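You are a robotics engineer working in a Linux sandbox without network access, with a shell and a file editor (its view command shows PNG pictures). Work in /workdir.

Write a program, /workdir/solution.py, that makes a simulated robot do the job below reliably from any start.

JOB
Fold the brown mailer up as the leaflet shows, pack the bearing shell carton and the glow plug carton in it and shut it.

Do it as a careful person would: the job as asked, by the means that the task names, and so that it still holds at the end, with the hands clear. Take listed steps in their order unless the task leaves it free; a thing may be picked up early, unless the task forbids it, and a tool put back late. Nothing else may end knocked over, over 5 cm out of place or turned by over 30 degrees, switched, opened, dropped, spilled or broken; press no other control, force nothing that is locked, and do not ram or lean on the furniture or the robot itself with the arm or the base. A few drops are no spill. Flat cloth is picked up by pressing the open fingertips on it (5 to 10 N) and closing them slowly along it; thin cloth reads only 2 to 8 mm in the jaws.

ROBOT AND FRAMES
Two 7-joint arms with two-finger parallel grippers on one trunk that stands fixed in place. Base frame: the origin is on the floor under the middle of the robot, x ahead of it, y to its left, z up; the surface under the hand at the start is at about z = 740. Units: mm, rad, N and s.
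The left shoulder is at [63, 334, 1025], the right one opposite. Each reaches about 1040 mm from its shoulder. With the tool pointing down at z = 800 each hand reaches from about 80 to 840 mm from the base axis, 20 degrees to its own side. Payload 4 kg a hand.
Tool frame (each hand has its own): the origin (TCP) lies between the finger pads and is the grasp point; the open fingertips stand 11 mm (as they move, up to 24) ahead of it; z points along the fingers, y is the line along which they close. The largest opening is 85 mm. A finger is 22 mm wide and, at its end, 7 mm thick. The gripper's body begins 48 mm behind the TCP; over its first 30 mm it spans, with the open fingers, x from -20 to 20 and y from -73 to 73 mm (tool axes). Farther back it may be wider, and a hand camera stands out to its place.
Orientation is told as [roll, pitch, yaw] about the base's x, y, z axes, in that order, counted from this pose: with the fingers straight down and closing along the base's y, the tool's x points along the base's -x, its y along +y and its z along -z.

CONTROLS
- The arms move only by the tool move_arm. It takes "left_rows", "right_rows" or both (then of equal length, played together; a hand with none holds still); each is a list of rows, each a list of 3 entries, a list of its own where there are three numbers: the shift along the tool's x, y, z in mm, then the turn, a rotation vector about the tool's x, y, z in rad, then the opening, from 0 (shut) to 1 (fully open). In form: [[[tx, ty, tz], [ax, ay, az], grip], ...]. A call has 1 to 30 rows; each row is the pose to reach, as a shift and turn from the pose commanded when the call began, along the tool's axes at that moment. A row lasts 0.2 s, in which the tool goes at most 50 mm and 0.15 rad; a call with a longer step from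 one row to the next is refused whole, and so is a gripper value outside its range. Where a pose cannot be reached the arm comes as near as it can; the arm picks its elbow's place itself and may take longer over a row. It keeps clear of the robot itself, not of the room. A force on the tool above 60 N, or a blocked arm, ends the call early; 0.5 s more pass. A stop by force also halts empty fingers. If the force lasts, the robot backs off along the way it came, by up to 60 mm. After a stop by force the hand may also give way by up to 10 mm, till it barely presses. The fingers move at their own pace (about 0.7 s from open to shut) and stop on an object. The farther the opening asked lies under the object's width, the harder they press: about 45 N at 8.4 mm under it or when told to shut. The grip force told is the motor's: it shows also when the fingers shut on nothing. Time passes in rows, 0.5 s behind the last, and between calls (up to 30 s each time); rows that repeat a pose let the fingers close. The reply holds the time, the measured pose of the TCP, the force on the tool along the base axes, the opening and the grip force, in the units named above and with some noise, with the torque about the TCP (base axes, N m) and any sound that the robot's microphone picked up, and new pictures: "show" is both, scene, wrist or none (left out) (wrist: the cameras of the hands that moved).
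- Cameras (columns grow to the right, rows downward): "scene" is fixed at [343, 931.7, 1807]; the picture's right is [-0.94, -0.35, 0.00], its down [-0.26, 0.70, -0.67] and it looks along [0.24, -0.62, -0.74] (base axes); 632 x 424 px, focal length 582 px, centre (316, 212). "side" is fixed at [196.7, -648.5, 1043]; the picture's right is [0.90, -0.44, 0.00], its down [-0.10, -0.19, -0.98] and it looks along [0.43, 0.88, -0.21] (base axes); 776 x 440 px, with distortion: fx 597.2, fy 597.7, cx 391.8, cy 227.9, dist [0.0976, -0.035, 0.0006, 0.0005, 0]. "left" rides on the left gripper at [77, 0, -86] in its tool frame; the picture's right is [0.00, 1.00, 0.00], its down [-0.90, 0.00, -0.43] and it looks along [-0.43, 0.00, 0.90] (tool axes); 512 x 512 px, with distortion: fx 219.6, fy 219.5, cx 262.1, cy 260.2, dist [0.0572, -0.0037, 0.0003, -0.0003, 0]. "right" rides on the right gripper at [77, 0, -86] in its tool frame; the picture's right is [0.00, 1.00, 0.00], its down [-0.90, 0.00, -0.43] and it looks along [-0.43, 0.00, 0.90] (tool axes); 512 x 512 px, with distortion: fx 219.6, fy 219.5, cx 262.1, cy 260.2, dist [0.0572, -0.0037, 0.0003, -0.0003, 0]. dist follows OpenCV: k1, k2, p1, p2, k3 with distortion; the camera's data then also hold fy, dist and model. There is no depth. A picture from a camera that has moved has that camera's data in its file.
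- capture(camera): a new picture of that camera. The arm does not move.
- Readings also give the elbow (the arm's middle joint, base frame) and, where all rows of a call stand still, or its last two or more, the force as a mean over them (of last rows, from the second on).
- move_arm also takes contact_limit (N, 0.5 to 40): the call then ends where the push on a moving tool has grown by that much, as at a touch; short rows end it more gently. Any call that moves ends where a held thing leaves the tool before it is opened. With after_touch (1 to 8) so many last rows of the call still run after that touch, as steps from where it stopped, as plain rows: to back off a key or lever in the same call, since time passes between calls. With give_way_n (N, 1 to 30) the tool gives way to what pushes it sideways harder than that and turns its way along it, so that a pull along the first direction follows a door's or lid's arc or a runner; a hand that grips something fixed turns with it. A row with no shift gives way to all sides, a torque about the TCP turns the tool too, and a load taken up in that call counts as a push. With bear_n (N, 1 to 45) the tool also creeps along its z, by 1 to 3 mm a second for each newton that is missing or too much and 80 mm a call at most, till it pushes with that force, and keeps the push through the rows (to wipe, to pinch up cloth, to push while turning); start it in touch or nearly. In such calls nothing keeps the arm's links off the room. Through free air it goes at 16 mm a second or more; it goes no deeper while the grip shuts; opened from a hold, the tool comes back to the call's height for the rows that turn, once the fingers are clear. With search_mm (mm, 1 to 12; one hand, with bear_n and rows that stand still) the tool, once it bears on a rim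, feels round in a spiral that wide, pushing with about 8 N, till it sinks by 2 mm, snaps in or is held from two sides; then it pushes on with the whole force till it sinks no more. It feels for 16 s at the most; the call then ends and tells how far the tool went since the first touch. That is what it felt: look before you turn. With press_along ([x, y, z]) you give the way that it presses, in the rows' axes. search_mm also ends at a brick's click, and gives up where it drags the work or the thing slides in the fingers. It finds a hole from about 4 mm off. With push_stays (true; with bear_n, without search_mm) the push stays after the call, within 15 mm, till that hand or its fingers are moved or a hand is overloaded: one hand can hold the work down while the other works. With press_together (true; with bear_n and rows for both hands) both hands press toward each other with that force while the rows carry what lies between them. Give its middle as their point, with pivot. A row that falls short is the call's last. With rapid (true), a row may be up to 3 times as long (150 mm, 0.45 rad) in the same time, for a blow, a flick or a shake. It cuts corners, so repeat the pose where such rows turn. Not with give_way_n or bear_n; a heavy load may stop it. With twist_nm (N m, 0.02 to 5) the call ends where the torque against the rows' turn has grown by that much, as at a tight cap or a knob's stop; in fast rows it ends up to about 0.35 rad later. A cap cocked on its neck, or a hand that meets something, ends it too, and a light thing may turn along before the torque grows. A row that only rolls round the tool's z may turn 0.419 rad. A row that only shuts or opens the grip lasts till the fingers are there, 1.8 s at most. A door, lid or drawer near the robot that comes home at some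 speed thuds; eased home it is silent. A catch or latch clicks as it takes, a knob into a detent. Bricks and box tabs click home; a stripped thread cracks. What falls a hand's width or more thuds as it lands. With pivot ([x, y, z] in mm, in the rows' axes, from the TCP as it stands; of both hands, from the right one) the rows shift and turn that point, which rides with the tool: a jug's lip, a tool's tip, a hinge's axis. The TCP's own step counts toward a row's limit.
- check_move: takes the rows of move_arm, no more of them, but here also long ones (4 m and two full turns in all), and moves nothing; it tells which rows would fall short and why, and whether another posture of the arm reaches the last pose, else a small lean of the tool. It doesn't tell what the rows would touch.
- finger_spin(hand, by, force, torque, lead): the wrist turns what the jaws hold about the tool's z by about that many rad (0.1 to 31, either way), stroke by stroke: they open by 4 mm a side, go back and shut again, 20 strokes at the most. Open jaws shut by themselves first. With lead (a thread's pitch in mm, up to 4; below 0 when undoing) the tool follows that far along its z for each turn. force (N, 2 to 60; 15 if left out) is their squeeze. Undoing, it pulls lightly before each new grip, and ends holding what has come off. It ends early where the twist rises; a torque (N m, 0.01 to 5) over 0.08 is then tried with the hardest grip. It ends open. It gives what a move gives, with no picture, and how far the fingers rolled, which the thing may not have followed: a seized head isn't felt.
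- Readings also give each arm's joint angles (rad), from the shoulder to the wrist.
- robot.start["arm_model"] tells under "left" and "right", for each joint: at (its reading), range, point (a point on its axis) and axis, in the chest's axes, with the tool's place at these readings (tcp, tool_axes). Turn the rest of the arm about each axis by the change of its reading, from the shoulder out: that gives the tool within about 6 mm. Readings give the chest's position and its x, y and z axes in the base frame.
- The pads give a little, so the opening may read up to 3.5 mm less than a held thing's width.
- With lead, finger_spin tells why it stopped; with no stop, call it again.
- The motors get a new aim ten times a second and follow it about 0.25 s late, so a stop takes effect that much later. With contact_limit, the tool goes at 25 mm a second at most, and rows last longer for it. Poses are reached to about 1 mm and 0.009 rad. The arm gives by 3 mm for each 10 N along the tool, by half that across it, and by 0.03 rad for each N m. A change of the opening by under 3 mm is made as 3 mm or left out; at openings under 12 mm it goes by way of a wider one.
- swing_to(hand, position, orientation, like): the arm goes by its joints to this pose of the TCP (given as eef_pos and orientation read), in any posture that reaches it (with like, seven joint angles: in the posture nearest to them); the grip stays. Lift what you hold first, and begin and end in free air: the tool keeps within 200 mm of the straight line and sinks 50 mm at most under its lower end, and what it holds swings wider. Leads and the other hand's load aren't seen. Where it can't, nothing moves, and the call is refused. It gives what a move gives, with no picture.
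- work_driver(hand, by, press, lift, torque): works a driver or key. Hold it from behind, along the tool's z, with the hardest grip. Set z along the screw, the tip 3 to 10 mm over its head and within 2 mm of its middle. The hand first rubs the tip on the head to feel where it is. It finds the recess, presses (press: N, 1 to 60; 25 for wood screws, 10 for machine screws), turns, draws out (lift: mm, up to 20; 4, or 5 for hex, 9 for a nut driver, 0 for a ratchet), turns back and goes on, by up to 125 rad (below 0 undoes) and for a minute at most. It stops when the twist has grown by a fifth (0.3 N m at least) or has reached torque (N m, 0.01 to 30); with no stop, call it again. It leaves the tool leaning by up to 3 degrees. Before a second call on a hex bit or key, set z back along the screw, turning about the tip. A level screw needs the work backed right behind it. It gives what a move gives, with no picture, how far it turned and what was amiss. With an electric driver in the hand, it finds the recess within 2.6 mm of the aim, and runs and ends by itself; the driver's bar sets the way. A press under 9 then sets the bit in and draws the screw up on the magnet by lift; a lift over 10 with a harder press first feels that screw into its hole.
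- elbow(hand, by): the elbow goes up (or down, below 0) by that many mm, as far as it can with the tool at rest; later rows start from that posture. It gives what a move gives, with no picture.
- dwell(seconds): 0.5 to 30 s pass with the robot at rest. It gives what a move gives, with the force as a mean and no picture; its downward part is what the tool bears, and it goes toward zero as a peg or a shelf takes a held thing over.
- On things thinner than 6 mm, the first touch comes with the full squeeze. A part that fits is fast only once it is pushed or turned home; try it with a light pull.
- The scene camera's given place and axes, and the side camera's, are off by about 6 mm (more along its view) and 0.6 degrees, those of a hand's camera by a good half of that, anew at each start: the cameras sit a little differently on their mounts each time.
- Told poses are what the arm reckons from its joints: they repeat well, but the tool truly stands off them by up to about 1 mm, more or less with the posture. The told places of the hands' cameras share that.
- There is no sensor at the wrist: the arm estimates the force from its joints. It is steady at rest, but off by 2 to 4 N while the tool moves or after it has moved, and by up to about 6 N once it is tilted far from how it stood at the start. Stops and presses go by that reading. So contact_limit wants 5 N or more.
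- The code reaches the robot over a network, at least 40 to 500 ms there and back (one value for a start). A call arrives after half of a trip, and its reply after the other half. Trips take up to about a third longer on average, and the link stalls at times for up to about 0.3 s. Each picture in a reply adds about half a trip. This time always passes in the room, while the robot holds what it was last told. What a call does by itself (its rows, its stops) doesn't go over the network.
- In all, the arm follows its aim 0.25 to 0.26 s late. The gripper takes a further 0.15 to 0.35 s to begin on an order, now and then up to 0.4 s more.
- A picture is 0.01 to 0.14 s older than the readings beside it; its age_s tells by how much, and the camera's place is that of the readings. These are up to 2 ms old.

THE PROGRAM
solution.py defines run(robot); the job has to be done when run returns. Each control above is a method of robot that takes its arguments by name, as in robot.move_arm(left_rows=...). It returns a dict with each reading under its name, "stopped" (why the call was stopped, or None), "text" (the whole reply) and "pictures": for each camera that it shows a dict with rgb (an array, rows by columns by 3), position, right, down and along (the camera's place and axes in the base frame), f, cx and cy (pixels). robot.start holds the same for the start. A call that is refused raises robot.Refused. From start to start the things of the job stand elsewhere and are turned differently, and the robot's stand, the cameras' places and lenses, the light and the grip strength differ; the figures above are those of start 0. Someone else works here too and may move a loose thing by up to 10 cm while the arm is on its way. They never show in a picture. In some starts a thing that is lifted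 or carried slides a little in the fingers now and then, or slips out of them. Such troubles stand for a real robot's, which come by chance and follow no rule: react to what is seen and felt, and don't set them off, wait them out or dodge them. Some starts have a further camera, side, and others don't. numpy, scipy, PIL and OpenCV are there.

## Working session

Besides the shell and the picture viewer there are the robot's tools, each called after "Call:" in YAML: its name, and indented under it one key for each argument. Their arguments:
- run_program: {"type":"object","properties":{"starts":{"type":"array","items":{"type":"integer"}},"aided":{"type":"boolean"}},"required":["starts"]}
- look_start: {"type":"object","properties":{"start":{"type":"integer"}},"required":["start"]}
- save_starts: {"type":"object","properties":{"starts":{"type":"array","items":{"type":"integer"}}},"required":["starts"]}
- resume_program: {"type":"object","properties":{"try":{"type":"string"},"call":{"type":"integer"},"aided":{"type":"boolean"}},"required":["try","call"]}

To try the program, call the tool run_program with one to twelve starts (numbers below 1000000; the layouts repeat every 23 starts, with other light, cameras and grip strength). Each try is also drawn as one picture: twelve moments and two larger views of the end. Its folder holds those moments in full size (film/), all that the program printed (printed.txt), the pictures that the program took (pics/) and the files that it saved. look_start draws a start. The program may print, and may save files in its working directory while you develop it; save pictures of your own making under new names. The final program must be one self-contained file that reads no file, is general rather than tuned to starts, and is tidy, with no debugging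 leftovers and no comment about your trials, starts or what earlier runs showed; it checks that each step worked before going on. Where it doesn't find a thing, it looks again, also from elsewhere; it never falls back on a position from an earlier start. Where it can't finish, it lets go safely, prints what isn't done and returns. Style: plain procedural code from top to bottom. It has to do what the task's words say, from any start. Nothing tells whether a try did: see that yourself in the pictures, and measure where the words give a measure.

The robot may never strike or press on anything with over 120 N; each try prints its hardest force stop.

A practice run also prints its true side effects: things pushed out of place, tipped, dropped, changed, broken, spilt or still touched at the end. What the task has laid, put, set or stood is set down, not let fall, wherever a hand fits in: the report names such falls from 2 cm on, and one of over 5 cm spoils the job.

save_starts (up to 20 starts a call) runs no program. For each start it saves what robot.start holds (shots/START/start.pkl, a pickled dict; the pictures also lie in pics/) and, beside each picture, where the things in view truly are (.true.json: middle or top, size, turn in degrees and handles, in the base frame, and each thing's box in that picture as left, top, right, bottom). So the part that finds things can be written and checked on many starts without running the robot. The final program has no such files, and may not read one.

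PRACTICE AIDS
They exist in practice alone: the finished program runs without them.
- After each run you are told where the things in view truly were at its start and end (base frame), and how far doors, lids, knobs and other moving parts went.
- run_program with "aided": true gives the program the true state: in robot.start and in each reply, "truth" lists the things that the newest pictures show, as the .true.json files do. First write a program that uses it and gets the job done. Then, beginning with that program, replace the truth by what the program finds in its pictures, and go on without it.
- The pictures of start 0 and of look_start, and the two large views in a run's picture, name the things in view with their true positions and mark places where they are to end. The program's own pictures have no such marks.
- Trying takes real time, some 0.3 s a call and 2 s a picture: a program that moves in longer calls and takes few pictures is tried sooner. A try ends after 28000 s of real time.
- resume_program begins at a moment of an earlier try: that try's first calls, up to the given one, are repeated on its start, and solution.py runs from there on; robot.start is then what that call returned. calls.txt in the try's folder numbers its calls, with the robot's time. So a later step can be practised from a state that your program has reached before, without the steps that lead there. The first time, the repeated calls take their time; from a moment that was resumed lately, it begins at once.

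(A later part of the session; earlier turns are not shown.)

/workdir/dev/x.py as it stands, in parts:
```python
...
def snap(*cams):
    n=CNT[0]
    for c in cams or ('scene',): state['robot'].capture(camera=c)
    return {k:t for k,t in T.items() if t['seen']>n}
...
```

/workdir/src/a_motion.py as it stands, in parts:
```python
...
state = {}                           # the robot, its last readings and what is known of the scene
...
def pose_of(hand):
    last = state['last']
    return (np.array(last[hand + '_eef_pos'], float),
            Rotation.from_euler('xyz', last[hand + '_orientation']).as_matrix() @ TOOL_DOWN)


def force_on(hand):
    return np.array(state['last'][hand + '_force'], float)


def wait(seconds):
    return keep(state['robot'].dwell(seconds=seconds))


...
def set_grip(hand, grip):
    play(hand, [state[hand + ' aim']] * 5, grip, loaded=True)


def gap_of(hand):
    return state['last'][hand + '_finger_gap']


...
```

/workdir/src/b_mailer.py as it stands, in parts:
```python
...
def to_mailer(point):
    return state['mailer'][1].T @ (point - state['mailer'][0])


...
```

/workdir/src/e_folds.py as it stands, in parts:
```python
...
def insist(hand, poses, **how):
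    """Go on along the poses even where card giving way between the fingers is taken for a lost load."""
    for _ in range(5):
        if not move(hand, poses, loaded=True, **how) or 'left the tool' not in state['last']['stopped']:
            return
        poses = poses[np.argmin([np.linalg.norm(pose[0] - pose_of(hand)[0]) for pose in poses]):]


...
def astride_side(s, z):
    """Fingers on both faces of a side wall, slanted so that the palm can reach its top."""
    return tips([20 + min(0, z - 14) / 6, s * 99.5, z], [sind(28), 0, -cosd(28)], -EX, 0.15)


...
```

```bash
cd /workdir; cat src/f_pack.py src/g_main.py; cat dev/watch.py dev/x.py dev/e5.py; cat mk rs lg sd
```

```text
# ---------------------------------------------------------------- the cartons

def carton_grasp(name, way):
    """Open fingers straight down across a carton; the camera stands over the end that points along way."""
    carton, width = state[name], state[name]['size'][1]
    lengthwise = turn(UP, carton['yaw']) @ EX
    R = axes(-UP, lengthwise * np.sign(lengthwise @ way))
    return np.array([*carton['centre'], state['table'] + 5 + reach_of_tips(width / 85)]), R, (width + 28) / 85


def holds(hand, name):
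    return gap_of(hand) > state[name]['size'][1] - 2.6


def release(hand, name):
    set_grip(hand, min(1, (max(gap_of(hand), state[name]['size'][1]) + 10) / 85))


def pick_up(hand, name, way_on):
    """Take a carton with a light grip; way_on gives the poses that follow a grasp. Returns the grasp and these."""
    def leeway(way):
        grasp = carton_grasp(name, way)
        return min(0.25, rank_postures(hand, [shifted(grasp, 280 * UP), grasp, *way_on(grasp)])[0][0]) - 0.05 * way[0]

    way = max((turn(UP, state[name]['yaw'] + half) @ EX for half in (0, 180)), key=leeway)
    grasp = carton_grasp(name, way)
    take_posture(hand, [shifted(grasp, 280 * UP), grasp, *way_on(grasp)])
    move_freely(hand, [shifted(grasp, 70 * UP)])
    if not see_carton(name, [take_picture(hand)]) or np.linalg.norm(carton_grasp(name, way)[0] - grasp[0]) > 25:
        raise Trouble('the %s has been moved' % name)
    grasp, state[name]['astray'] = carton_grasp(name, way), True
    move_freely(hand, [shifted(grasp, 30 * UP)])
    move(hand, [grasp], step=10, contact_limit=8)
    if pose_of(hand)[0][2] > grasp[0][2] + 8:
        raise Trouble('the fingers did not get down beside the %s' % name)
    set_grip(hand, (state[name]['size'][1] - 4) / 85)
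    if abs(gap_of(hand) - state[name]['size'][1]) > 2.6:
        release(hand, name)
        raise Trouble('the %s is not square in the fingers' % name)
    return [pose[:2] for pose in (grasp, *way_on(grasp))]


def lower(hand, pose):
    """Go down till what is held stands on something. Returns whether that is at the pose or just above it."""
    move(hand, [shifted(pose, -4 * UP)], step=8, contact_limit=6)
    return pose_of(hand)[0][2] < pose[0][2] + 26


def carry(hand, name, keys, into_mailer):
    """Carry a carton along the keys and set it down at the last; where that fails, take it back to the first."""
    passed = []
    try:
        for key in keys[1:-1]:
            move_freely(hand, [key], step=25)
            passed.append(key)
            if into_mailer and key is keys[-3]:
                check_place(hand)
        if not holds(hand, name) or not lower(hand, keys[-1]):
            raise Trouble('the %s could not be set down' % name)
    except Trouble:
        if holds(hand, name):
            move(hand, passed[::-1] or keys[:1], step=25)
            lower(hand, keys[0])
        raise
    finally:
        state[name]['centre'] = pose_of(hand)[0][:2]
        release(hand, name)
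    move(hand, [shifted(pose_of(hand), 85 * UP)], step=25)
    move(hand, [shifted(pose_of(hand), along([-20, 0, 50]))])
    see_carton(name, [take_picture(hand)])
    go_to_rest(hand, along([-20, 0, 130]))


def is_aside(name):
    y = state[name]['centre'][1]
    return len(state['locked']) == 2 or abs(y) > abs(state['spots'][1 if y > 0 else -1][1]) - 35


def set_aside(name):
    """Clear the room in which the blank is folded."""
    def way_on(grasp):
        end = np.array([*state['spots'][s], grasp[0][2]]), grasp[1]
        return [shifted(grasp, 15 * UP), shifted(end, 15 * UP), end]

    s = 1 if state[name]['centre'][1] > to_base([0, 0, 0])[1] else -1
    carry(HAND[s], name, pick_up(HAND[s], name, way_on), False)


def in_mailer(name):
    return to_mailer(np.array([*state[name]['centre'], state['table']]))


def lies_inside(name):
    """Whether a carton lies in the mailer, clear of where the flap and the wings go in."""
    X, Y, _ = in_mailer(name)
    half = np.abs(state['mailer'][1].T @ turn(UP, state[name]['yaw'])) @ state[name]['size'] / 2
    return -59 + half[0] < X < 72 - half[0] and abs(Y) < 87 - half[1]


def pack(name):
    """Carry a carton low over the table, round the upright lid and in from the side."""
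    def way_on(grasp):
        Y = CARTONS[name]['Y']
        Y *= -1 if any(in_mailer(other)[1] * Y > 0 for other in state['packed']) else 1
        inside = tips([3, Y, 8], -UP, -EX, state[name]['size'][1] / 85)[:2]
        way_in = [shifted(inside, along([-15, 0, 80])), shifted(inside, 75 * UP), inside]
        X, out, z = to_mailer(grasp[0]) + [0, 0, 15]
        if abs(out) < 110:
            return [shifted(grasp, 83 * UP), *way_in]
        out, high, R = s * max(s * out, 270), to_mailer(inside[0])[2] + 80, inside[1]
        return [shifted(grasp, 15 * UP), (to_base([X, out, z]), grasp[1]), (to_base([-15, out, z]), grasp[1]),
                (to_base([-15, s * 270, z]), R), (to_base([-15, s * 190, high]), R), *way_in]

    if not lies_inside(name):
        place = work_place(410, 0, 0)
        if state['holder'] or (moved_by(place) > 60 and abs(in_mailer(name)[1]) > 270):
            hold_at(state['holder'] or -1, place)
            let_go(state['holder'])
            look_at_mailer()
        s = 1 if in_mailer(name)[1] > 0 else -1
        carry(HAND[s], name, pick_up(HAND[s], name, way_on), True)
        if state[name].get('astray'):
            look_for_carton(name)
    if lies_inside(name):
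        state['packed'].append(name)


# ---------------------------------------------------------------- the job

def withdraw():
    """Let go of the card and take both hands away, the holding one last."""
    for s in (-1, 1) if state['holder'] > 0 else (1, -1):
        hand = HAND[s]
        if s == state['holder'] and pinches(hand):
            insist(hand, [state['hold']], step=6, swing=0.03)
        if pose_of(hand)[0][2] < state['table'] + 330:
            set_grip(hand, max(0.4, state[hand + ' grip']))
            go_to_rest(hand, -70 * pose_of(hand)[1][:, 2], 130 * UP)
    state['holder'] = 0


def stands(hinge, degrees):
    return state['angles'][hinge] > degrees


def steps():
    """The job in its order: what is to be done, whether it is, and the function and arguments that do it."""
    return [('find the blank and the cartons', state['surveyed'], survey),
            *[('set the %s aside' % name, state['surveyed'] and is_aside(name), set_aside, name) for name in CARTONS],
            ('fold the front wall up', stands('front', 68), fold_front_wall),
            ('fold the back wall up', stands('back', 66), fold_back_wall),
            *[('fold the %s %s in' % (HAND[s], EAR[end]), stands((EAR[end], s), 62), fold_ear, end, s)
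              for s in (1, -1) for end in (1, -1)],
            *[('lock the %s side wall' % HAND[s], s in state['locked'], fold_side, s) for s in (-1, 1)],
            *[('pack the ' + name, name in state['packed'], pack, name) for name in CARTONS],
            *[('fold the %s lid wing in' % HAND[s], stands(('wing', s), 83), fold_wing, s) for s in (-1, 1)],
            ('bend the tuck flap', stands('flap', 42), crease_flap, 1),
            ('shut the lid', lid_slope() > 173, shut_lid, 1)]


def run(robot):
    state.clear()
    state.update(robot=robot, last=robot.start, table=740.0, surveyed=False, holder=0, locked=[], packed=[],
                 angles=dict.fromkeys(HINGES, 0.0), expected={})
    for hand in SIDE:
        state.update({hand + ' grip': 1.0, hand + ' aim': pose_of(hand)})
    tried, troubles = [], 0
    while troubles < 4:
        try:
            if troubles and state['surveyed']:
                look_at_mailer()
            for name in CARTONS:
                if state['surveyed'] and state[name].get('astray'):
                    look_for_carton(name)
            troubles, left = 0, [step for step in steps() if not step[1]]
            if not left or tried.count(left[0][0]) == 4:
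                break
            what, _, action, *arguments = left[0]
            tried.append(what)
            action(*arguments)
        except (Trouble, robot.Refused) as trouble:
            print('Trouble:', trouble)
            troubles += 1
            withdraw()
    withdraw()
    left = [step[0] for step in steps() if not step[1]]
    print('Not done: ' + ', '.join(left) if left else 'The mailer is folded, packed and shut.')

# ---- watches the real program: logs errors against the truth, saves the pictures
import pickle, traceback, time
SHOTS=[]; STAGE=['']; WORST={}
def wrap(name):
    def deco(f):
        old=globals()[name]; globals()[name]=lambda *a,**k: f(old,*a,**k); globals()[name].__name__=name
    return deco
def yaw_of(f): return math.degrees(math.atan2(f[1][1,0],f[1][0,0]))
def nm(k): return k[:2] if isinstance(k,str) else ''.join(w[0] for w in k[0].split())+'RL'[k[1]>0]
@wrap('rank_postures')
def _(old,*a,**k):
    r=old(*a,**k); state['rating']=r[0][0]; return r
@wrap('prepare')
def _(old,pic,hand):
    n=CNT[0]-1
    SHOTS.append(dict(pic={**pic,'rgb':cv2.imencode('.png',pic['rgb'])[1]},hand=hand,kind=traceback.extract_stack()[-4].name,stage=STAGE[0],call=n+1,truth={k:dict(t,fresh=t['seen']>n) for k,t in T.items()},believed=pickle.loads(pickle.dumps({k:v for k,v in state.items() if k not in('robot','last')})),last={k:v for k,v in state['last'].items() if k not in('pictures','truth','text')}))
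    return old(pic,hand)
@wrap('fit_mailer')
def _(old,pic):
    f,a=old(pic); m=T.get('brown mailer'); sup=np.round(support(pic,f,a),2).tolist()
    if m:
        e=np.round([*((f[0][:2]-m['centre'][:2])@f[1][:2,:2]),(yaw_of(f)-m['yaw']+90)%360-180],1).tolist()
        d=' '.join(f"{nm(NAMES[k])}{a[NAMES[k]]:.0f}/{t['now']:.0f}" for k,t in T.items() if k in NAMES and t['seen']==CNT[0] and abs(a[NAMES[k]]-t['now'])>5)
        log('FIT',len(SHOTS)-1,SHOTS[-1]['kind'],'err',e,'sup',sup,'moved',round(moved_by(f)),d)
    else: log('FIT',len(SHOTS)-1,SHOTS[-1]['kind'],'sup',sup,'moved',round(moved_by(f)),np.round(f[0][:2]),round(yaw_of(f)),' '.join(f'{nm(k)}{a[k]:.0f}' for k in loose_hinges()))
    return f,a
def report(what):
    out=[]; m=T.get('brown mailer')
    for k,v in sorted(T.items()):
        if 'now' in v and abs(v['now']-SAID.get(k,0))>2.5: out.append(f"{nm(NAMES[k])}={v['now']:.0f}"); SAID[k]=v['now']
    log('STEP',what,f'#{CNT[0]}',' '.join(out),f"|{m['centre'][0]:.0f} {m['centre'][1]:.0f} {m['yaw']+90:.0f}" if m else '')
def staged(old,*a):
    STAGE[0]=old.__name__+''.join(' '+str(x)[:4] for x in a); log('BEGIN',STAGE[0],CNT[0])
    pickle.dump({k:v for k,v in state.items() if k not in('robot','last')},open(f'state_{CNT[0]}.pkl','wb'))
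    try: old(*a)
    except Exception as e:
        print('!!',STAGE[0],CNT[0]); log('TROUBLE',STAGE[0],repr(e),traceback.format_exc()[-700:]); state['robot'].capture(camera='scene'); raise
    if T: state['robot'].capture(camera='scene')
    report(STAGE[0])
for _n in 'survey set_aside fold_front_wall fold_back_wall fold_ear fold_side pack crease_flap fold_wing shut_lid'.split(): wrap(_n)(staged)
@wrap('run')
def _(old,robot):
    state['dev hands']=[]
    try: old(Spy(robot))
    except Exception: print(traceback.format_exc()[-600:])
    pickle.dump(SHOTS,open('shots.pkl','wb'))

# ---------------------------------------------------------------- experiment aids
LOG=open('log.txt','w'); T={}; CNT=[0]
def log(*a): print(*a,file=LOG,flush=True)
STD=('t:','left_','right_','chest ','left joints allow','right joints allow')
class Spy:
    def __init__(s,r): s.r=r; s.start=r.start; s.Refused=r.Refused; s.note(r.start,'start',{'hand':'both'}); CNT[0]=0
    def note(s,r,n,k):
        CNT[0]+=1
        for t in r.get('truth') or []: t['seen']=CNT[0]; T[t['name'].replace('brown mailer ','')]=t
        hs=[h for h in('left','right') if h+'_rows' in k or k.get('hand') in(h,'both') or n=='dwell']
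        if hs: state['dev hands']=hs
        txt='|'.join(l for l in r['text'].split('\n') if not l.startswith(STD) and not l.startswith('stops so far'))[:260]
        log(f"#{CNT[0]} {n} t={r.get('t')}",{a:(len(b) if 'rows' in a else np.round(b,2).tolist() if isinstance(b,list) else b) for a,b in k.items() if a not in('position','orientation')},txt)
        if 'out of reach' in txt or 'heard' in txt or 'leant' in txt or 'passed its limit' in txt or 'block' in txt: log('NOTE',CNT[0],txt[:130])
        if n=='swing_to':
            log('rating',state.get('rating'))
            if state.get('rating',1)<.1: log('NOTE rating',CNT[0],k['hand'],round(state['rating'],2))
        for h in hs:
            if 't' in r:
                p=np.array(r[h+'_eef_pos']); R=Rotation.from_euler('xyz',r[h+'_orientation']).as_matrix()@TOOL_DOWN
                tp=p+R[:,2]*reach_of_tips(min(1,r[h+'_finger_gap']/85)); f=np.array(r[h+'_force'])
                if 'mailer' in state: tp=to_mailer(tp); f=state['mailer'][1].T@f
                log('    ',h[0],'tip',tp.round(1).tolist(),'F',f.round(1).tolist(),'gap',r[h+'_finger_gap'],'q',np.round(r[h+'_joint angles'],2).tolist())
        return r
    def __getattr__(s,n):
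        f=getattr(s.r,n)
        return lambda **k: s.note(f(**k),n,k)
def setbox(x,y,a): state['mailer']=(np.array([x,y,740.]),turn(UP,a))
def dev_begin(robot,box=None,**angles):
    state['robot']=Spy(robot); state['last']=robot.start; state['angles']={'front':86,'back':88,'lid':2,'flap':0,**angles}
    for h in SIDE: state[h+' grip']=min(1,robot.start[h+'_finger_gap']/85) if robot.start[h+'_finger_gap']>6 else 0; state[h+' aim']=pose_of(h)
    if box: setbox(*box)
def snap(*cams):
    n=CNT[0]
    for c in cams or ('scene',): state['robot'].capture(camera=c)
    return {k:t for k,t in T.items() if t['seen']>n}
NAMES={'front wall':'front','back wall':'back','lid':'lid','tuck flap':'flap'}
for _s,_n in HAND.items(): NAMES.update({f'{_n} {a}':(b,_s) for a,b in (('front ear',)*2,('back ear',)*2,('outer wall','outer'),('wall top','top'),('inner wall','inner'),('lid wing','wing'))})
def true_look(*cams):
    t=snap(*cams); m=T['brown mailer']; setbox(*m['centre'][:2],m['yaw']+90)
    for k,v in t.items():
        if k in NAMES: state['angles'][NAMES[k]]=v['now']
def short(k): return ''.join(w[0] for w in k.split())
SAID={}
def say(what,*cams):
    hs=state.get('dev hands',[]); t=snap(*cams); m=t.get('brown mailer'); out=[]
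    for k,v in sorted(t.items()):
        if 'now' in v and abs(v['now']-SAID.get(k,0))>1.5: out.append(f"{short(k)}={v['now']:.0f}"); SAID[k]=v['now']
    print(what,f'#{CNT[0]}',' '.join(out),f"| {m['centre'][0]:.0f} {m['centre'][1]:.0f} {m['yaw']+90:.0f} t{m['tilt']}" if m else '',*[f"{h[0]}{force_on(h).round().astype(int).tolist()} g{state['last'][h+'_finger_gap']}" for h in hs])
def ang(tag):
    snap('scene'); snap('left'); snap('right')
    print(tag,' '.join(f"{k}={T[n]['now']:.0f}"+'?'*(T[n]['seen']<CNT[0]-2) for k,n in (('ba','back wall'),('fr','front wall'),('o','right outer wall'),('t','right wall top'),('i','right inner wall'),('be','right back ear'),('fe','right front ear'))),'F',force_on('right')[2].round(),'g',gap_of('right'),'c',state['clicks'])
def trial(robot):
    s=-1; hand='right'; state['clicks']=0; state['right grip']=.15
    ang('start')
    for k in range(2):
        insist(hand,[astride_side(s,-3)],step=2.5); wait(.5); ang('press')
        set_grip(hand,0); wait(1); ang('pinch'); set_grip(hand,.15); wait(2); ang('loose')
        insist(hand,[astride_side(s,20)],step=5); wait(.5); ang('up')
#!/bin/bash
cd /workdir; cat src/[a-y]_*.py dev/x.py "$@" > solution.py && python -m py_compile solution.py && echo ok
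#!/bin/bash
# rs run N files...: solution.py that takes up the saved state of step N, then runs `trial(robot)` of the files
cd /workdir; r=$1; n=$2; shift; shift
python - "$r" "$n" > /tmp/st.py <<'P'
import sys,base64,zlib
print('import base64,zlib,pickle\nSAVED=pickle.loads(zlib.decompress(base64.b64decode(%r)))'%base64.b64encode(zlib.compress(open(f'/workdir/runs/{sys.argv[1]}/state_{sys.argv[2]}.pkl','rb').read())))
print('''def run(robot):
    state.clear(); state.update(SAVED); state['robot']=Spy(robot); state['last']=robot.start; wait(0.5)
    for h in SIDE: state[h+' aim']=pose_of(h)
    try: trial(state['robot'])
    except Exception: print(traceback.format_exc()[-900:])
    pickle.dump(SHOTS,open('shots.pkl','wb'))
''')
P
./mk dev/watch.py /tmp/st.py "$@"
#!/bin/bash
# lg run from to
python - "$@" <<'P'
import sys,re,glob
f=sorted(glob.glob(f'/workdir/runs/{sys.argv[1]}/log.txt'))[0]; a=int(sys.argv[2]); b=int(sys.argv[3]); on=False; out=''
for l in open(f):
    l=l.rstrip()
    if l.startswith('#'):
        n=int(l[1:].split()[0]); on=a<=n<=b and 'capture' not in l
        if on:
            l=re.sub(r"'press_along': \[[^\]]*\]|'like': \[[^\]]*\]|move_arm |t=\S+ |['{}]|_rows|the force on the tool changed.*",'',l); out+='\n'+l[:150]
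    elif on: out+=' '+(l.strip() if len(sys.argv)>4 else re.sub(r' q \[.*','',l.strip()))
print(out)
P
#!/bin/bash
# sd run: compact trace of each first side fold
python - "$@" <<'P'
import sys,re,glob
for d in sys.argv[1:]:
  for f in sorted(glob.glob(f'/workdir/runs/{d}/log.txt')):
    t=open(f).read()
    for s in ('-1','1'):
        m=re.search(r'BEGIN fold_side %s \d+\n(.*?)STEP fold_side[^\n]*'%s,t,re.S)
        if not m: continue
        h='r' if s=='-1' else 'l'; b=m[1]; i=b.find("_rows': 30"); out=[]
        for blk in b[i:].split('\n#')[2:9]:
            x=re.search(h+r' tip \[(.*?), (.*?), (.*?)\] F \[(.*?), (.*?), (.*?)\] gap (\S+)',blk)
            if x and 'dwell' not in blk and 'left the tool' not in blk: v=list(map(float,x.groups())); out.append(f"{abs(v[1]):.0f},{v[2]:.0f} F{v[4]*int(s):.0f},{v[5]:.0f} g{v[6]:.0f}"+'*'*('click' in blk))
        pre=t[:m.start()]; last=lambda k:(re.findall(r'STEP.* %s=(-?\d+)'%k,pre) or ['?'])[-1]; L='RL'[s=='1']
        fit=re.findall(r'FIT \d+ picture_from err (\[.*?\])',t[:m.start()+len(b[:i])+30])[-1]
        print(f.split('/')[-2][2:].replace('_start','/'),h,'ba',last('ba'),'be',last('be'+L),'fe',last('fe'+L),fit.replace(' ',''),'|',' | '.join(out),'presses',b.count("seconds': 2"),'OK' if 'click' in b else 'FAIL')
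P
```

```bash
cd /workdir; cat runs/049_start6/printed.txt; ls runs/049_start6 runs/049_start6/pics; ./sd '048_*'; ./lg 048_start6 243 275
```

```text
start ba=82 fr=87 o=90 t=54 i=120 be=90 fe=90 F 4.0 g 13.4 c 0
press ba=83 fr=88 o=90 t=70 i=105 be=90 fe=90 F 34.0 g 14.4 c 0
pinch ba=83 fr=88 o=90 t=69 i=109 be=90 fe=90 F 33.0 g 10.9 c 0
loose ba=83 fr=88 o=90 t=67 i=111 be=90 fe=90 F 2.0 g 12.8 c 0
up ba=83 fr=88 o=90 t=64 i=112 be=90 fe=90 F 1.0 g 13.1 c 0
press ba=83 fr=88 o=90 t=70 i=106 be=90 fe=90 F 34.0 g 13.4 c 0
pinch ba=83 fr=88 o=90 t=69 i=110 be=90 fe=90 F 34.0 g 10.9 c 0
loose ba=83 fr=88 o=90 t=68 i=109 be=90 fe=90 F 3.0 g 12.8 c 0
up ba=83 fr=88 o=90 t=65 i=111 be=90 fe=90 F 2.0 g 13.1 c 0
runs/049_start6:
calls.txt
film
film.png
log.txt
pics
printed.txt
shots.pkl
solution.py

runs/049_start6/pics:
300_scene.json
300_scene.png
301_left.json
301_left.png
302_right.json
302_right.png
305_scene.json
305_scene.png
306_left.json
306_left.png
307_right.json
307_right.png
310_scene.json
310_scene.png
311_left.json
311_left.png
312_right.json
312_right.png
315_scene.json
315_scene.png
316_left.json
316_left.png
317_right.json
317_right.png
320_scene.json
320_scene.png
321_left.json
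321_left.png
322_right.json
322_right.png
325_scene.json
325_scene.png
326_left.json
326_left.png
327_right.json
327_right.png
330_scene.json
330_scene.png
331_left.json
331_left.png
332_right.json
332_right.png
335_scene.json
335_scene.png
336_left.json
336_left.png
337_right.json
337_right.png
340_scene.json
340_scene.png
341_left.json
341_left.png
342_right.json
342_right.png
8/1 r ba 80 be 85 fe 84 [-1.5,3.1,-0.1] | 82,42 F-1,3 g52 | 97,33 F1,9 g20 | 99,35 F1,-1 g18 | 98,27 F-0,3 g14 | 99,14 F5,34 g14 | 101,13 F7,35 g10 presses 2 OK
8/1 l ba 88 be 75 fe 82 [0.9,-0.2,-0.4] | 82,42 F1,4 g50 | 96,32 F-4,5 g21 | 98,36 F-5,-1 g20 | 95,31 F-4,10 g16 | 96,14 F2,36 g14 | 97,13 F4,35 g11 presses 2 OK
8/14 r ba 77 be 76 fe 82 [1.8,1.1,-0.5] | 83,43 F-0,3 g50 | 97,35 F-2,9 g19 | 99,37 F-2,-3 g18 | 100,26 F-2,-1 g13 | 98,13 F4,32 g14 | 100,13 F5,30 g10 presses 3 OK
8/14 l ba 88 be 67 fe 83 [1.2,-2.9,0.1] | 83,42 F2,2 g50 | 100,28 F1,1 g13 | 100,26 F2,2 g13 | 100,8 F2,25 g13 | 99,8 F1,24 g3 | 98,9 F-1,5 g13 presses 6 FAIL
8/18 r ba 79 be 84 fe 84 [-1.5,0.2,0.1] | 82,41 F1,2 g50 | 95,33 F-5,7 g26 | 98,34 F-3,-2 g21 | 99,26 F-0,-2 g13 | 99,14 F4,27 g13 | 101,14 F6,30 g10 presses 3 OK
8/18 l ba 88 be 81 fe 86 [-1.7,-1.9,0.0] | 82,43 F-0,4 g50 | 97,32 F-2,7 g22 | 98,36 F-2,-2 g20 | 96,32 F-3,12 g17 | 96,14 F-0,28 g14 | 99,13 F4,30 g10 presses 2 OK
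8/2 r ba 76 be 75 fe 82 [2.2,-0.1,-0.2] | 83,42 F0,6 g50 | 93,36 F-8,13 g29 | 97,37 F-5,0 g24 | 95,30 F-3,10 g16 | 98,14 F6,34 g14 | 99,13 F5,34 g10 presses 2 OK
8/2 l ba 88 be 75 fe 83 [2.2,-2.6,0.4] | 82,44 F1,4 g50 | 97,33 F-0,6 g21 | 99,37 F1,-1 g20 | 94,34 F1,14 g18 | 95,14 F3,32 g16 | 97,13 F6,33 g12 presses 2 OK
8/4 r ba 79 be 69 fe 83 [2.1,1.4,-0.0] | 82,42 F-2,4 g50 | 95,35 F-7,9 g27 | 98,36 F-4,-1 g22 | 99,26 F-4,0 g14 | 99,13 F2,32 g14 | 101,13 F5,33 g10 presses 2 OK
8/4 l ba 88 be 72 fe 82 [1.8,-1.7,-0.2] | 82,42 F-3,2 g50 | 97,31 F-1,4 g21 | 98,37 F-0,-2 g20 | 94,33 F-2,14 g20 | 95,14 F-2,32 g17 | 96,13 F2,30 g14 presses 2 OK
8/5 r ba 77 be 69 fe 83 [2.0,2.8,-0.5] | 83,43 F-1,4 g51 | 93,35 F-9,10 g30 | 97,36 F-6,-0 g28 | 94,33 F-2,16 g18 | 97,14 F4,34 g14 | 99,13 F6,35 g10 presses 2 OK
8/5 l ba 88 be 71 fe 82 [2.3,-1.1,0.3] | 82,43 F2,4 g50 | 97,32 F-0,4 g22 | 98,36 F-1,-2 g21 | 94,34 F0,20 g19 | 94,14 F0,33 g17 | 94,13 F2,34 g16 presses 2 OK
8/6 r ba 79 be 76 fe 84 [2.8,1.5,0.1] | 82,43 F2,6 g51 | 95,34 F-4,8 g25 | 99,36 F-1,0 g20 | 99,27 F-0,4 g14 | 99,14 F6,35 g15 | 100,13 F7,34 g12 presses 6 FAIL
8/7 r ba 80 be 72 fe 82 [0.6,0.7,-0.7] | 82,43 F-1,0 g50 | 96,35 F-4,8 g21 | 98,37 F-2,-3 g19 | 98,27 F-3,-0 g13 | 98,13 F1,29 g14 | 100,13 F3,32 g10 presses 3 OK
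8/7 l ba 88 be 78 fe 82 [1.0,-1.9,-0.1] | 82,41 F1,3 g50 | 97,32 F-1,8 g21 | 98,35 F-0,-3 g20 | 96,30 F-1,13 g17 | 96,13 F0,34 g14 | 98,12 F4,31 g10* presses 2 OK

#244 swing_to hand: right,  rating 0.29837774080572044 r tip [-56.2, -154.1, 463.7] F [-0.2, -0.9, 2.2] gap 85.1
#245 right: 8 r tip [-11.9, -274.4, 196.6] F [-0.8, -0.1, 1.9] gap 0.0
#246 left: 6 l tip [-67.0, 49.7, 52.6] F [2.5, 1.2, -2.6] gap 2.9
#247 right: 4 r tip [-9.7, -273.3, 45.7] F [-0.9, -0.6, 1.3] gap 0.0
#248 right: 7 r tip [-10.5, -220.1, 46.7] F [0.2, -2.6, 0.1] gap 0.0
#249 left: 6 l tip [-67.7, 42.7, 32.4] F [1.8, 1.2, -1.2] gap 2.9
#250 right: 30 r tip [-10.4, -99.4, 94.0] F [-1.5, -0.4, 3.5] gap 51.8
#251 right: 10 r tip [-10.9, -88.7, 69.8] F [-1.1, -1.3, 4.2] gap 57.9
#252 right: 13 r tip [-10.1, -82.4, 43.2] F [-0.4, -2.3, 5.6] gap 50.6
#253 right: 14 r tip [-10.4, -95.0, 33.9] F [-1.2, 4.4, 8.5] gap 25.3
#254 right: 3 r tip [-11.5, -98.6, 36.1] F [-2.1, 1.4, 0.2] gap 19.8
#255 right: 13 stopped in row 13 (right hand): the held thing left the tool; the commanded pose is now the measured one r tip [17.6, -99.0, 27.8] F [-1.5, 0.2, 0.5] gap 14.1
#256 right: 1 r tip [20.2, -98.8, 26.7] F [-0.0, 0.4, 4.2] gap 14.1
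#257 right: 12 r tip [18.7, -98.7, 13.5] F [-1.9, -5.8, 34.8] gap 14.7
#258 right: 5 r tip [18.6, -99.7, 13.1] F [-3.8, -6.9, 34.3] gap 12.5
#259 dwell seconds: 1 l tip [-66.7, 42.6, 32.7] F [0.3, -0.3, -4.0] gap 3.2 r tip [18.8, -99.5, 13.0] F [-2.3, -6.2, 33.9] gap 12.2
#260 right: 5 r tip [18.2, -101.3, 13.9] F [-1.4, -1.7, 2.6] gap 12.8
#261 dwell seconds: 2 l tip [-66.2, 42.0, 32.5] F [1.5, 0.3, -3.1] gap 2.9 r tip [18.2, -101.3, 13.9] F [-1.5, -1.8, 2.8] gap 12.8
#262 right: 5 r tip [19.5, -99.7, 19.2] F [-0.1, -0.9, -2.1] gap 13.1
#263 right: 10 r tip [19.5, -98.6, 13.2] F [-1.4, -5.7, 31.6] gap 13.4
#264 right: 5 r tip [19.5, -98.9, 13.1] F [-0.8, -6.9, 34.4] gap 13.1
#265 dwell seconds: 1 l tip [-66.4, 42.3, 32.9] F [0.2, 3.1, 0.1] gap 3.2 r tip [19.6, -99.0, 13.1] F [-0.5, -6.9, 34.4] gap 12.5
#266 right: 5 r tip [19.1, -100.2, 14.0] F [0.0, -1.1, 3.3] gap 12.8
#267 dwell seconds: 2 l tip [-65.9, 41.8, 32.5] F [1.7, 0.4, -1.1] gap 3.2 r tip [19.0, -100.2, 13.9] F [0.1, -1.0, 3.3] gap 12.8
#268 right: 5 r tip [19.8, -99.7, 19.1] F [-2.3, -2.2, 0.2] gap 13.1
#269 right: 10 r tip [19.5, -98.8, 13.3] F [-0.5, -4.3, 31.6] gap 14.1
#270 right: 5 r tip [19.2, -99.8, 12.9] F [-1.7, -7.2, 31.2] gap 11.2
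#271 dwell seconds: 1 l tip [-66.5, 42.7, 32.9] F [-0.9, 3.3, 0.1] gap 3.2 r tip [19.4, -99.5, 12.8] F [1.6, -7.3, 33.8] gap 11.2
#272 right: 5 r tip [18.7, -100.2, 13.7] F [-0.5, -2.3, 2.2] gap 12.8
#273 dwell seconds: 2 l tip [-65.8, 42.1, 32.5] F [1.3, 1.0, -1.5] gap 3.2 r tip [18.6, -100.1, 13.7] F [-0.4, -2.3, 2.3] gap 12.8
#274 right: 5 r tip [19.7, -100.0, 18.5] F [-1.7, -2.5, -0.5] gap 13.1
#275 right: 10 r tip [19.6, -98.8, 13.6] F [-3.3, -6.6, 32.2] gap 14.1
```

```bash
cd /workdir; python - <<'P'
from PIL import Image
d='runs/049_start6/pics/'
a=Image.open(d+'306_left.png').resize((768,768),Image.LANCZOS); b=Image.open(d+'307_right.png').resize((768,768),Image.LANCZOS)
im=Image.new('RGB',(1536,768)); im.paste(a,(0,0)); im.paste(b,(768,0)); im.save('/tmp/v.png')
P
cat dev/off.py | head -80; ls runs/048_start6/pics | wc -l; cat runs/048_start6/pics/$(ls runs/048_start6/pics | grep json | head -1)| head -30
```

```text
# offline planner harness: a fake robot that only follows the arm's joints
import traceback,pickle,sys,glob,json
src=''.join(open(f).read() for f in sorted(glob.glob('/workdir/src/[a-y]_*.py')))+open('/workdir/dev/x.py').read().replace("open('log.txt','w')","open('/dev/null','w')")
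exec(src)
exec(open('/workdir/dev/clear.py').read())
def say(*a): pass
def truth(n):
    T={}
    for f in glob.glob(f'/workdir/shots/{n}/pics/*.true.json'):
        for t in json.load(open(f))['things']: T[t['name']]=t
    return T
def why(hand,q):
    low,high=np.array(state['robot'].start['arm_model'][hand]['range']).T
    pts=chain(hand,q)[2]; links=along_links(pts)
    other=HAND[-SIDE[hand]]; ol=along_links(chain(other,np.array([state['last'][other+'_joint angles']]))[2])[0]
    m=np.minimum(q-low,high-q).min(0); d={f'q{j+1}':m[j] for j in range(7)}
    d['sing']=np.abs(q[:,5]).min()+.15; d['apart']=(np.linalg.norm(links[:,:,None]-ol,axis=3).min()-110)/200
    d['elbow']=(pts[:,3,2].min()-980)/200; d['mast']=(np.hypot(links[...,0]+20,links[...,1]).min()-100)/200
    return d
class Fake:
    def __init__(s,n):
        s.start=pickle.load(open(f'/workdir/shots/{n}/start.pkl','rb')); s.r=dict(s.start); s.r['stopped']=None; s.r['text']=''; s.worst={}
    def put(s,h,pose,q):
        s.r[h+'_eef_pos']=pose[0]; s.r[h+'_orientation']=Rotation.from_matrix(pose[1]@TOOL_DOWN).as_euler('xyz'); s.r[h+'_joint angles']=q
    def swing_to(s,hand,position,orientation,like):
        s.put(hand,(np.array(position),Rotation.from_euler('xyz',orientation).as_matrix()@TOOL_DOWN),np.array(like)); return s.r
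    def dwell(s,**k): return s.r
    def move_arm(s,**k):
        s.r['stopped']=None
        for h in SIDE:
            if h+'_rows' not in k: continue
            p,R=pose_of(h); q=np.array([s.r[h+'_joint angles']]); tr=[]; err=0
            for t,a,g in k[h+'_rows']:
                pose=(p+R@t,R@Rotation.from_rotvec(a).as_matrix()); q,e,_=follow(h,q,pose,4); tr.append(q[0]); err=max(err,e[0])
            s.put(h,pose,q[0]); s.r[h+'_finger_gap']=max(3,85*g); d=why(h,np.array(tr)); d['miss']=.5-err/3
            st='>'.join(f.name for f in traceback.extract_stack() if f.name not in('play','play_hands','move','move_arm','rep','one','move_freely','<module>') and 'multiprocessing' not in f.filename)[-34:]
            for a,b in d.items(): s.worst[h[0]+a+' '+st]=min(s.worst.get(h[0]+a+' '+st,9),b)
        if 'contact_limit' in k: s.r['stopped']='touch'
        return s.r
def load_start(n):
    state.clear(); state['robot']=f=Fake(n); state['last']=f.r; state['table']=740; state['angles']={'front':0,'back':0,'lid':0,'flap':0}
    for h in SIDE: state[h+' grip']=1; state[h+' aim']=pose_of(h)
    for h in SIDE:
        r=rest_pose(h,axes(-UP,EX)); q=postures_for(h,r); f.put(h,r,q[np.abs(q[:,2]+.6*SIDE[h]).argmin()])
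def rep(name,f,*a):
    w=state['robot'].worst; w.clear(); f(*a); k=min((k for k in w if 'go_to_rest' not in k or 'miss' in k),key=w.get)
    return f'{name}:{w[k]:.2f}'+(f'({k})' if w[k]<.12 else '')
EDGE={1:210,6:310,14:310,15:310,16:310,18:460,3:410,10:410,11:410,20:410,21:410,17:410}
90
{"position": [419.3, 222.0, 1110.1], "right": [-0.0009, 1.0, 0.0007], "down": [0.9022, 0.0004, 0.4314], "along": [0.4314, 0.001, -0.9022], "f": 219.6, "cx": 262.1, "cy": 260.2, "fy": 219.5, "dist": [0.0572, -0.0037, 0.0003, -0.0003, 0], "model": "radial", "age_s": 0.033}
```

View /tmp/v.png

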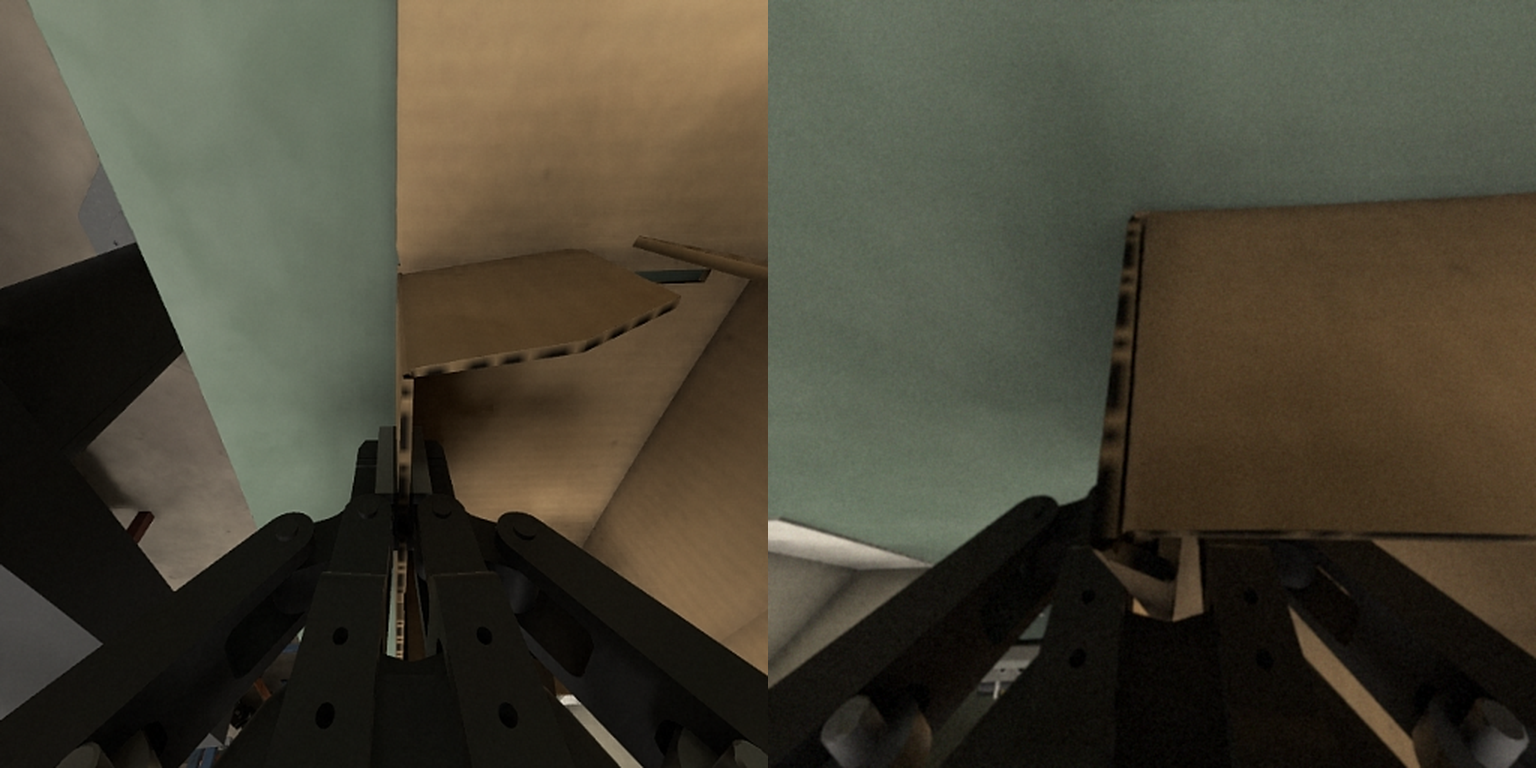

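```bash
cd /workdir; cat > dev/e6.py <<'E'
def ang(tag):
    snap('scene')
    print(tag,' '.join(f"{k}={T[n]['now']:.0f}"+'?'*(T[n]['seen']<CNT[0]-2) for k,n in (('ba','back wall'),('fr','front wall'),('o','right outer wall'),('t','right wall top'),('i','right inner wall'),('be','right back ear'),('fe','right front ear')) if n in T),'F',(state['mailer'][1].T@force_on('right')).round(),'g',gap_of('right'),'c',state['clicks'],'tip',to_mailer(pose_of('right')[0]+24*pose_of('right')[1][:,2]).round(1),state['last']['stopped'] or '')
def trial(robot):
    s=-1; hand='right'; state['clicks']=0; state['right grip']=.15
    ang('start')
    for z in (-3,-7,-10,-13):
        insist(hand,[astride_side(s,z)],step=2.5); ang('press %d'%z)
        if state['clicks']: break
    set_grip(hand,0); ang('pinch')
    insist(hand,[astride_side(s,20)],step=5); ang('up')
E
./rs 048_start6 243 dev/e6.py
```

```text
ok
```

Call:
resume_program:
  try: "048_start6"
  call: 256
  aided: true

```text
start 6: the program ran to its end; ended at 615 s after 15 calls; force stops 0; side effects: spares front is still touched; spares right side is still touched; spares right inner is still touched; picture: runs/050_start6/film.png
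truly, at the start (base frame, mm): brown mailer middle [501.0, 14.0, 741.0], turned -104.0 degrees; bearing shell carton middle [423.0, -357.0, 750.0], turned 4.0 degrees; brown mailer inside top [505.0, 13.0, 743.0], turned -104.0 degrees; glow plug carton middle [567.0, 432.0, 751.0], turned -157.0 degrees; brown mailer left inner wall middle [554.0, 219.0, 741.0], turned to 0.0 degrees (shut 90.0, open 0.0); brown mailer left wall top middle [545.0, 184.0, 741.0], turned to 0.0 degrees (shut 90.0, open 0.0); brown mailer left front ear middle [440.0, 163.0, 741.0], turned to -0.0 degrees (shut 90.0, open 0.0); brown mailer left outer wall middle [536.0, 147.0, 741.0], turned to 0.0 degrees (shut 90.0, open 0.0); brown mailer right wall top middle [458.0, -155.0, 741.0], turned to 0.0 degrees (shut 90.0, open 0.0); brown mailer right outer wall middle [467.0, -119.0, 741.0], turned to 0.0 degrees (shut 90.0, open 0.0); brown mailer right inner wall middle [448.0, -191.0, 741.0], turned to 0.0 degrees (shut 90.0, open 0.0); brown mailer right front ear middle [376.0, -86.0, 741.0], turned to -0.0 degrees (shut 90.0, open 0.0); brown mailer right back ear middle [563.0, -135.0, 741.0], turned to 0.0 degrees (shut 90.0, open 0.0); brown mailer left back ear middle [627.0, 115.0, 741.0], turned to 0.0 degrees (shut 90.0, open 0.0); brown mailer front wall middle [407.0, 39.0, 741.0], turned to 0.0 degrees (shut 90.0, open 0.0); brown mailer back wall middle [596.0, -10.0, 741.0], turned to -0.0 degrees (shut 90.0, open 0.0)
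truly, at the end (base frame, mm): brown mailer middle [463.0, 78.0, 743.0], turned -90.0 degrees; bearing shell carton middle [459.0, -459.0, 750.0], turned 4.0 degrees; brown mailer inside top [467.0, 78.0, 745.0], turned -90.0 degrees; glow plug carton middle [458.0, 492.0, 751.0], turned -157.0 degrees; brown mailer right inner wall middle [463.0, -16.0, 781.0], turned to 109.6 degrees (shut 90.0, open 0.0); brown mailer right outer wall middle [463.0, -25.0, 778.0], turned to 89.8 degrees (shut 90.0, open 0.0); brown mailer right back ear middle [503.0, -21.0, 780.0], turned to 89.6 degrees (shut 90.0, open 0.0); brown mailer right wall top middle [463.0, -21.0, 813.0], turned to 66.2 degrees (shut 90.0, open 0.0); brown mailer right front ear middle [427.0, -22.0, 778.0], turned to 89.6 degrees (shut 90.0, open 0.0); brown mailer front wall middle [397.0, 78.0, 777.0], turned to 87.8 degrees (shut 90.0, open 0.0); brown mailer left front ear middle [425.0, 182.0, 776.0], turned to 82.4 degrees (shut 90.0, open 0.0); brown mailer back wall middle [531.0, 79.0, 778.0], turned to 83.4 degrees (shut 90.0, open 0.0); brown mailer right lid wing middle [541.0, -38.0, 875.0], turned to 1.2 degrees (shut 90.0, open 0.0); brown mailer left back ear middle [502.0, 185.0, 779.0], turned to 78.3 degrees (shut 90.0, open 0.0); brown mailer left outer wall middle [462.0, 216.0, 743.0], turned to 0.5 degrees (shut 90.0, open 0.0); brown mailer lid middle [541.0, 80.0, 874.0], turned to 0.2 degrees (shut 90.0, open 0.0)
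truly, parts that move: brown mailer left inner wall turns from 90 (shut) to 0 (open) degrees: 0 at the start, 0 to 0 on the way, 0 at the end; brown mailer left wall top turns from 90 (shut) to 0 (open) degrees: 0 at the start, 0 to 0 on the way, 0 at the end; brown mailer left front ear turns from 90 (shut) to 0 (open) degrees: -0 at the start, -0 to 82.4 on the way, 82.4 at the end; brown mailer left outer wall turns from 90 (shut) to 0 (open) degrees: 0 at the start, 0 to 0.6 on the way, 0.5 at the end; brown mailer right wall top turns from 90 (shut) to 0 (open) degrees: 0 at the start, 0 to 70.3 on the way, 66.2 at the end; brown mailer right outer wall turns from 90 (shut) to 0 (open) degrees: 0 at the start, 0 to 90.3 on the way, 89.8 at the end; brown mailer right inner wall turns from 90 (shut) to 0 (open) degrees: 0 at the start, 0 to 120.2 on the way, 109.6 at the end; brown mailer right front ear turns from 90 (shut) to 0 (open) degrees: -0 at the start, -0 to 89.9 on the way, 89.6 at the end
start ba=82 fr=87 o=90 t=54 i=120 be=90 fe=90 F [-2. -1.  4.] g 13.4 c 0 tip [ 20.3 -98.5  26.1] 
press -3 ba=83 fr=88 o=90 t=69 i=106 be=90 fe=90 F [-5. -5. 35.] g 14.4 c 0 tip [ 18.4 -98.6  13.9] 
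press -7 ba=83 fr=88 o=90 t=70 i=105 be=90 fe=90 F [-6. -8. 46.] g 14.4 c 0 tip [ 18.3 -98.4  13.4] 
press -10 ba=84 fr=88 o=90 t=70 i=105 be=90 fe=90 F [-6. -9. 50.] g 14.4 c 0 tip [ 18.4 -98.1  13.2] 
press -13 ba=84 fr=88 o=90 t=70 i=106 be=90 fe=90 F [ -4. -11.  56.] g 14.7 c 0 tip [ 18.7 -97.6  13.1] 
pinch ba=84 fr=88 o=90 t=70 i=106 be=90 fe=90 F [ -6. -10.  55.] g 13.4 c 0 tip [ 19.3 -98.   13.7] 
up ba=83 fr=88 o=90 t=66 i=109 be=90 fe=90 F [-1. -2. -1.] g 13.4 c 0 tip [ 21.  -99.   17.9]
```

```bash
cd /workdir; python - <<'P'
s=open('dev/e6.py').read()
s=s[:s.index('def trial')]
s=s.replace("{T[n]['now']:.0f}","{T[n]['now']:.1f}")
open('dev/ang.py','w').write(s)
open('dev/e6.py','w').write('''def trial(robot):
    s=-1; hand='right'; state['clicks']=0; state['right grip']=.15
    ang('start')
    insist(hand,[astride_side(s,17)],step=2.5); ang('z17')
    set_grip(hand,0); wait(1); ang('pinch')
    insist(hand,[astride_side(s,5)],step=2.5); ang('z5')
    insist(hand,[astride_side(s,-3)],step=2.5); ang('z-3')
    set_grip(hand,.12); wait(1); ang('0.12')
    insist(hand,[astride_side(s,-3)],step=2.5); ang('z-3')
    insist(hand,[astride_side(s,-8)],step=2.5); ang('z-8')
    set_grip(hand,.15); wait(1); ang('0.15')
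    insist(hand,[astride_side(s,-3)],step=2.5); ang('z-3')
    insist(hand,[astride_side(s,20)],step=5); ang('up')
''')
P
./rs 048_start6 243 dev/ang.py dev/e6.py
```

```text
ok
```

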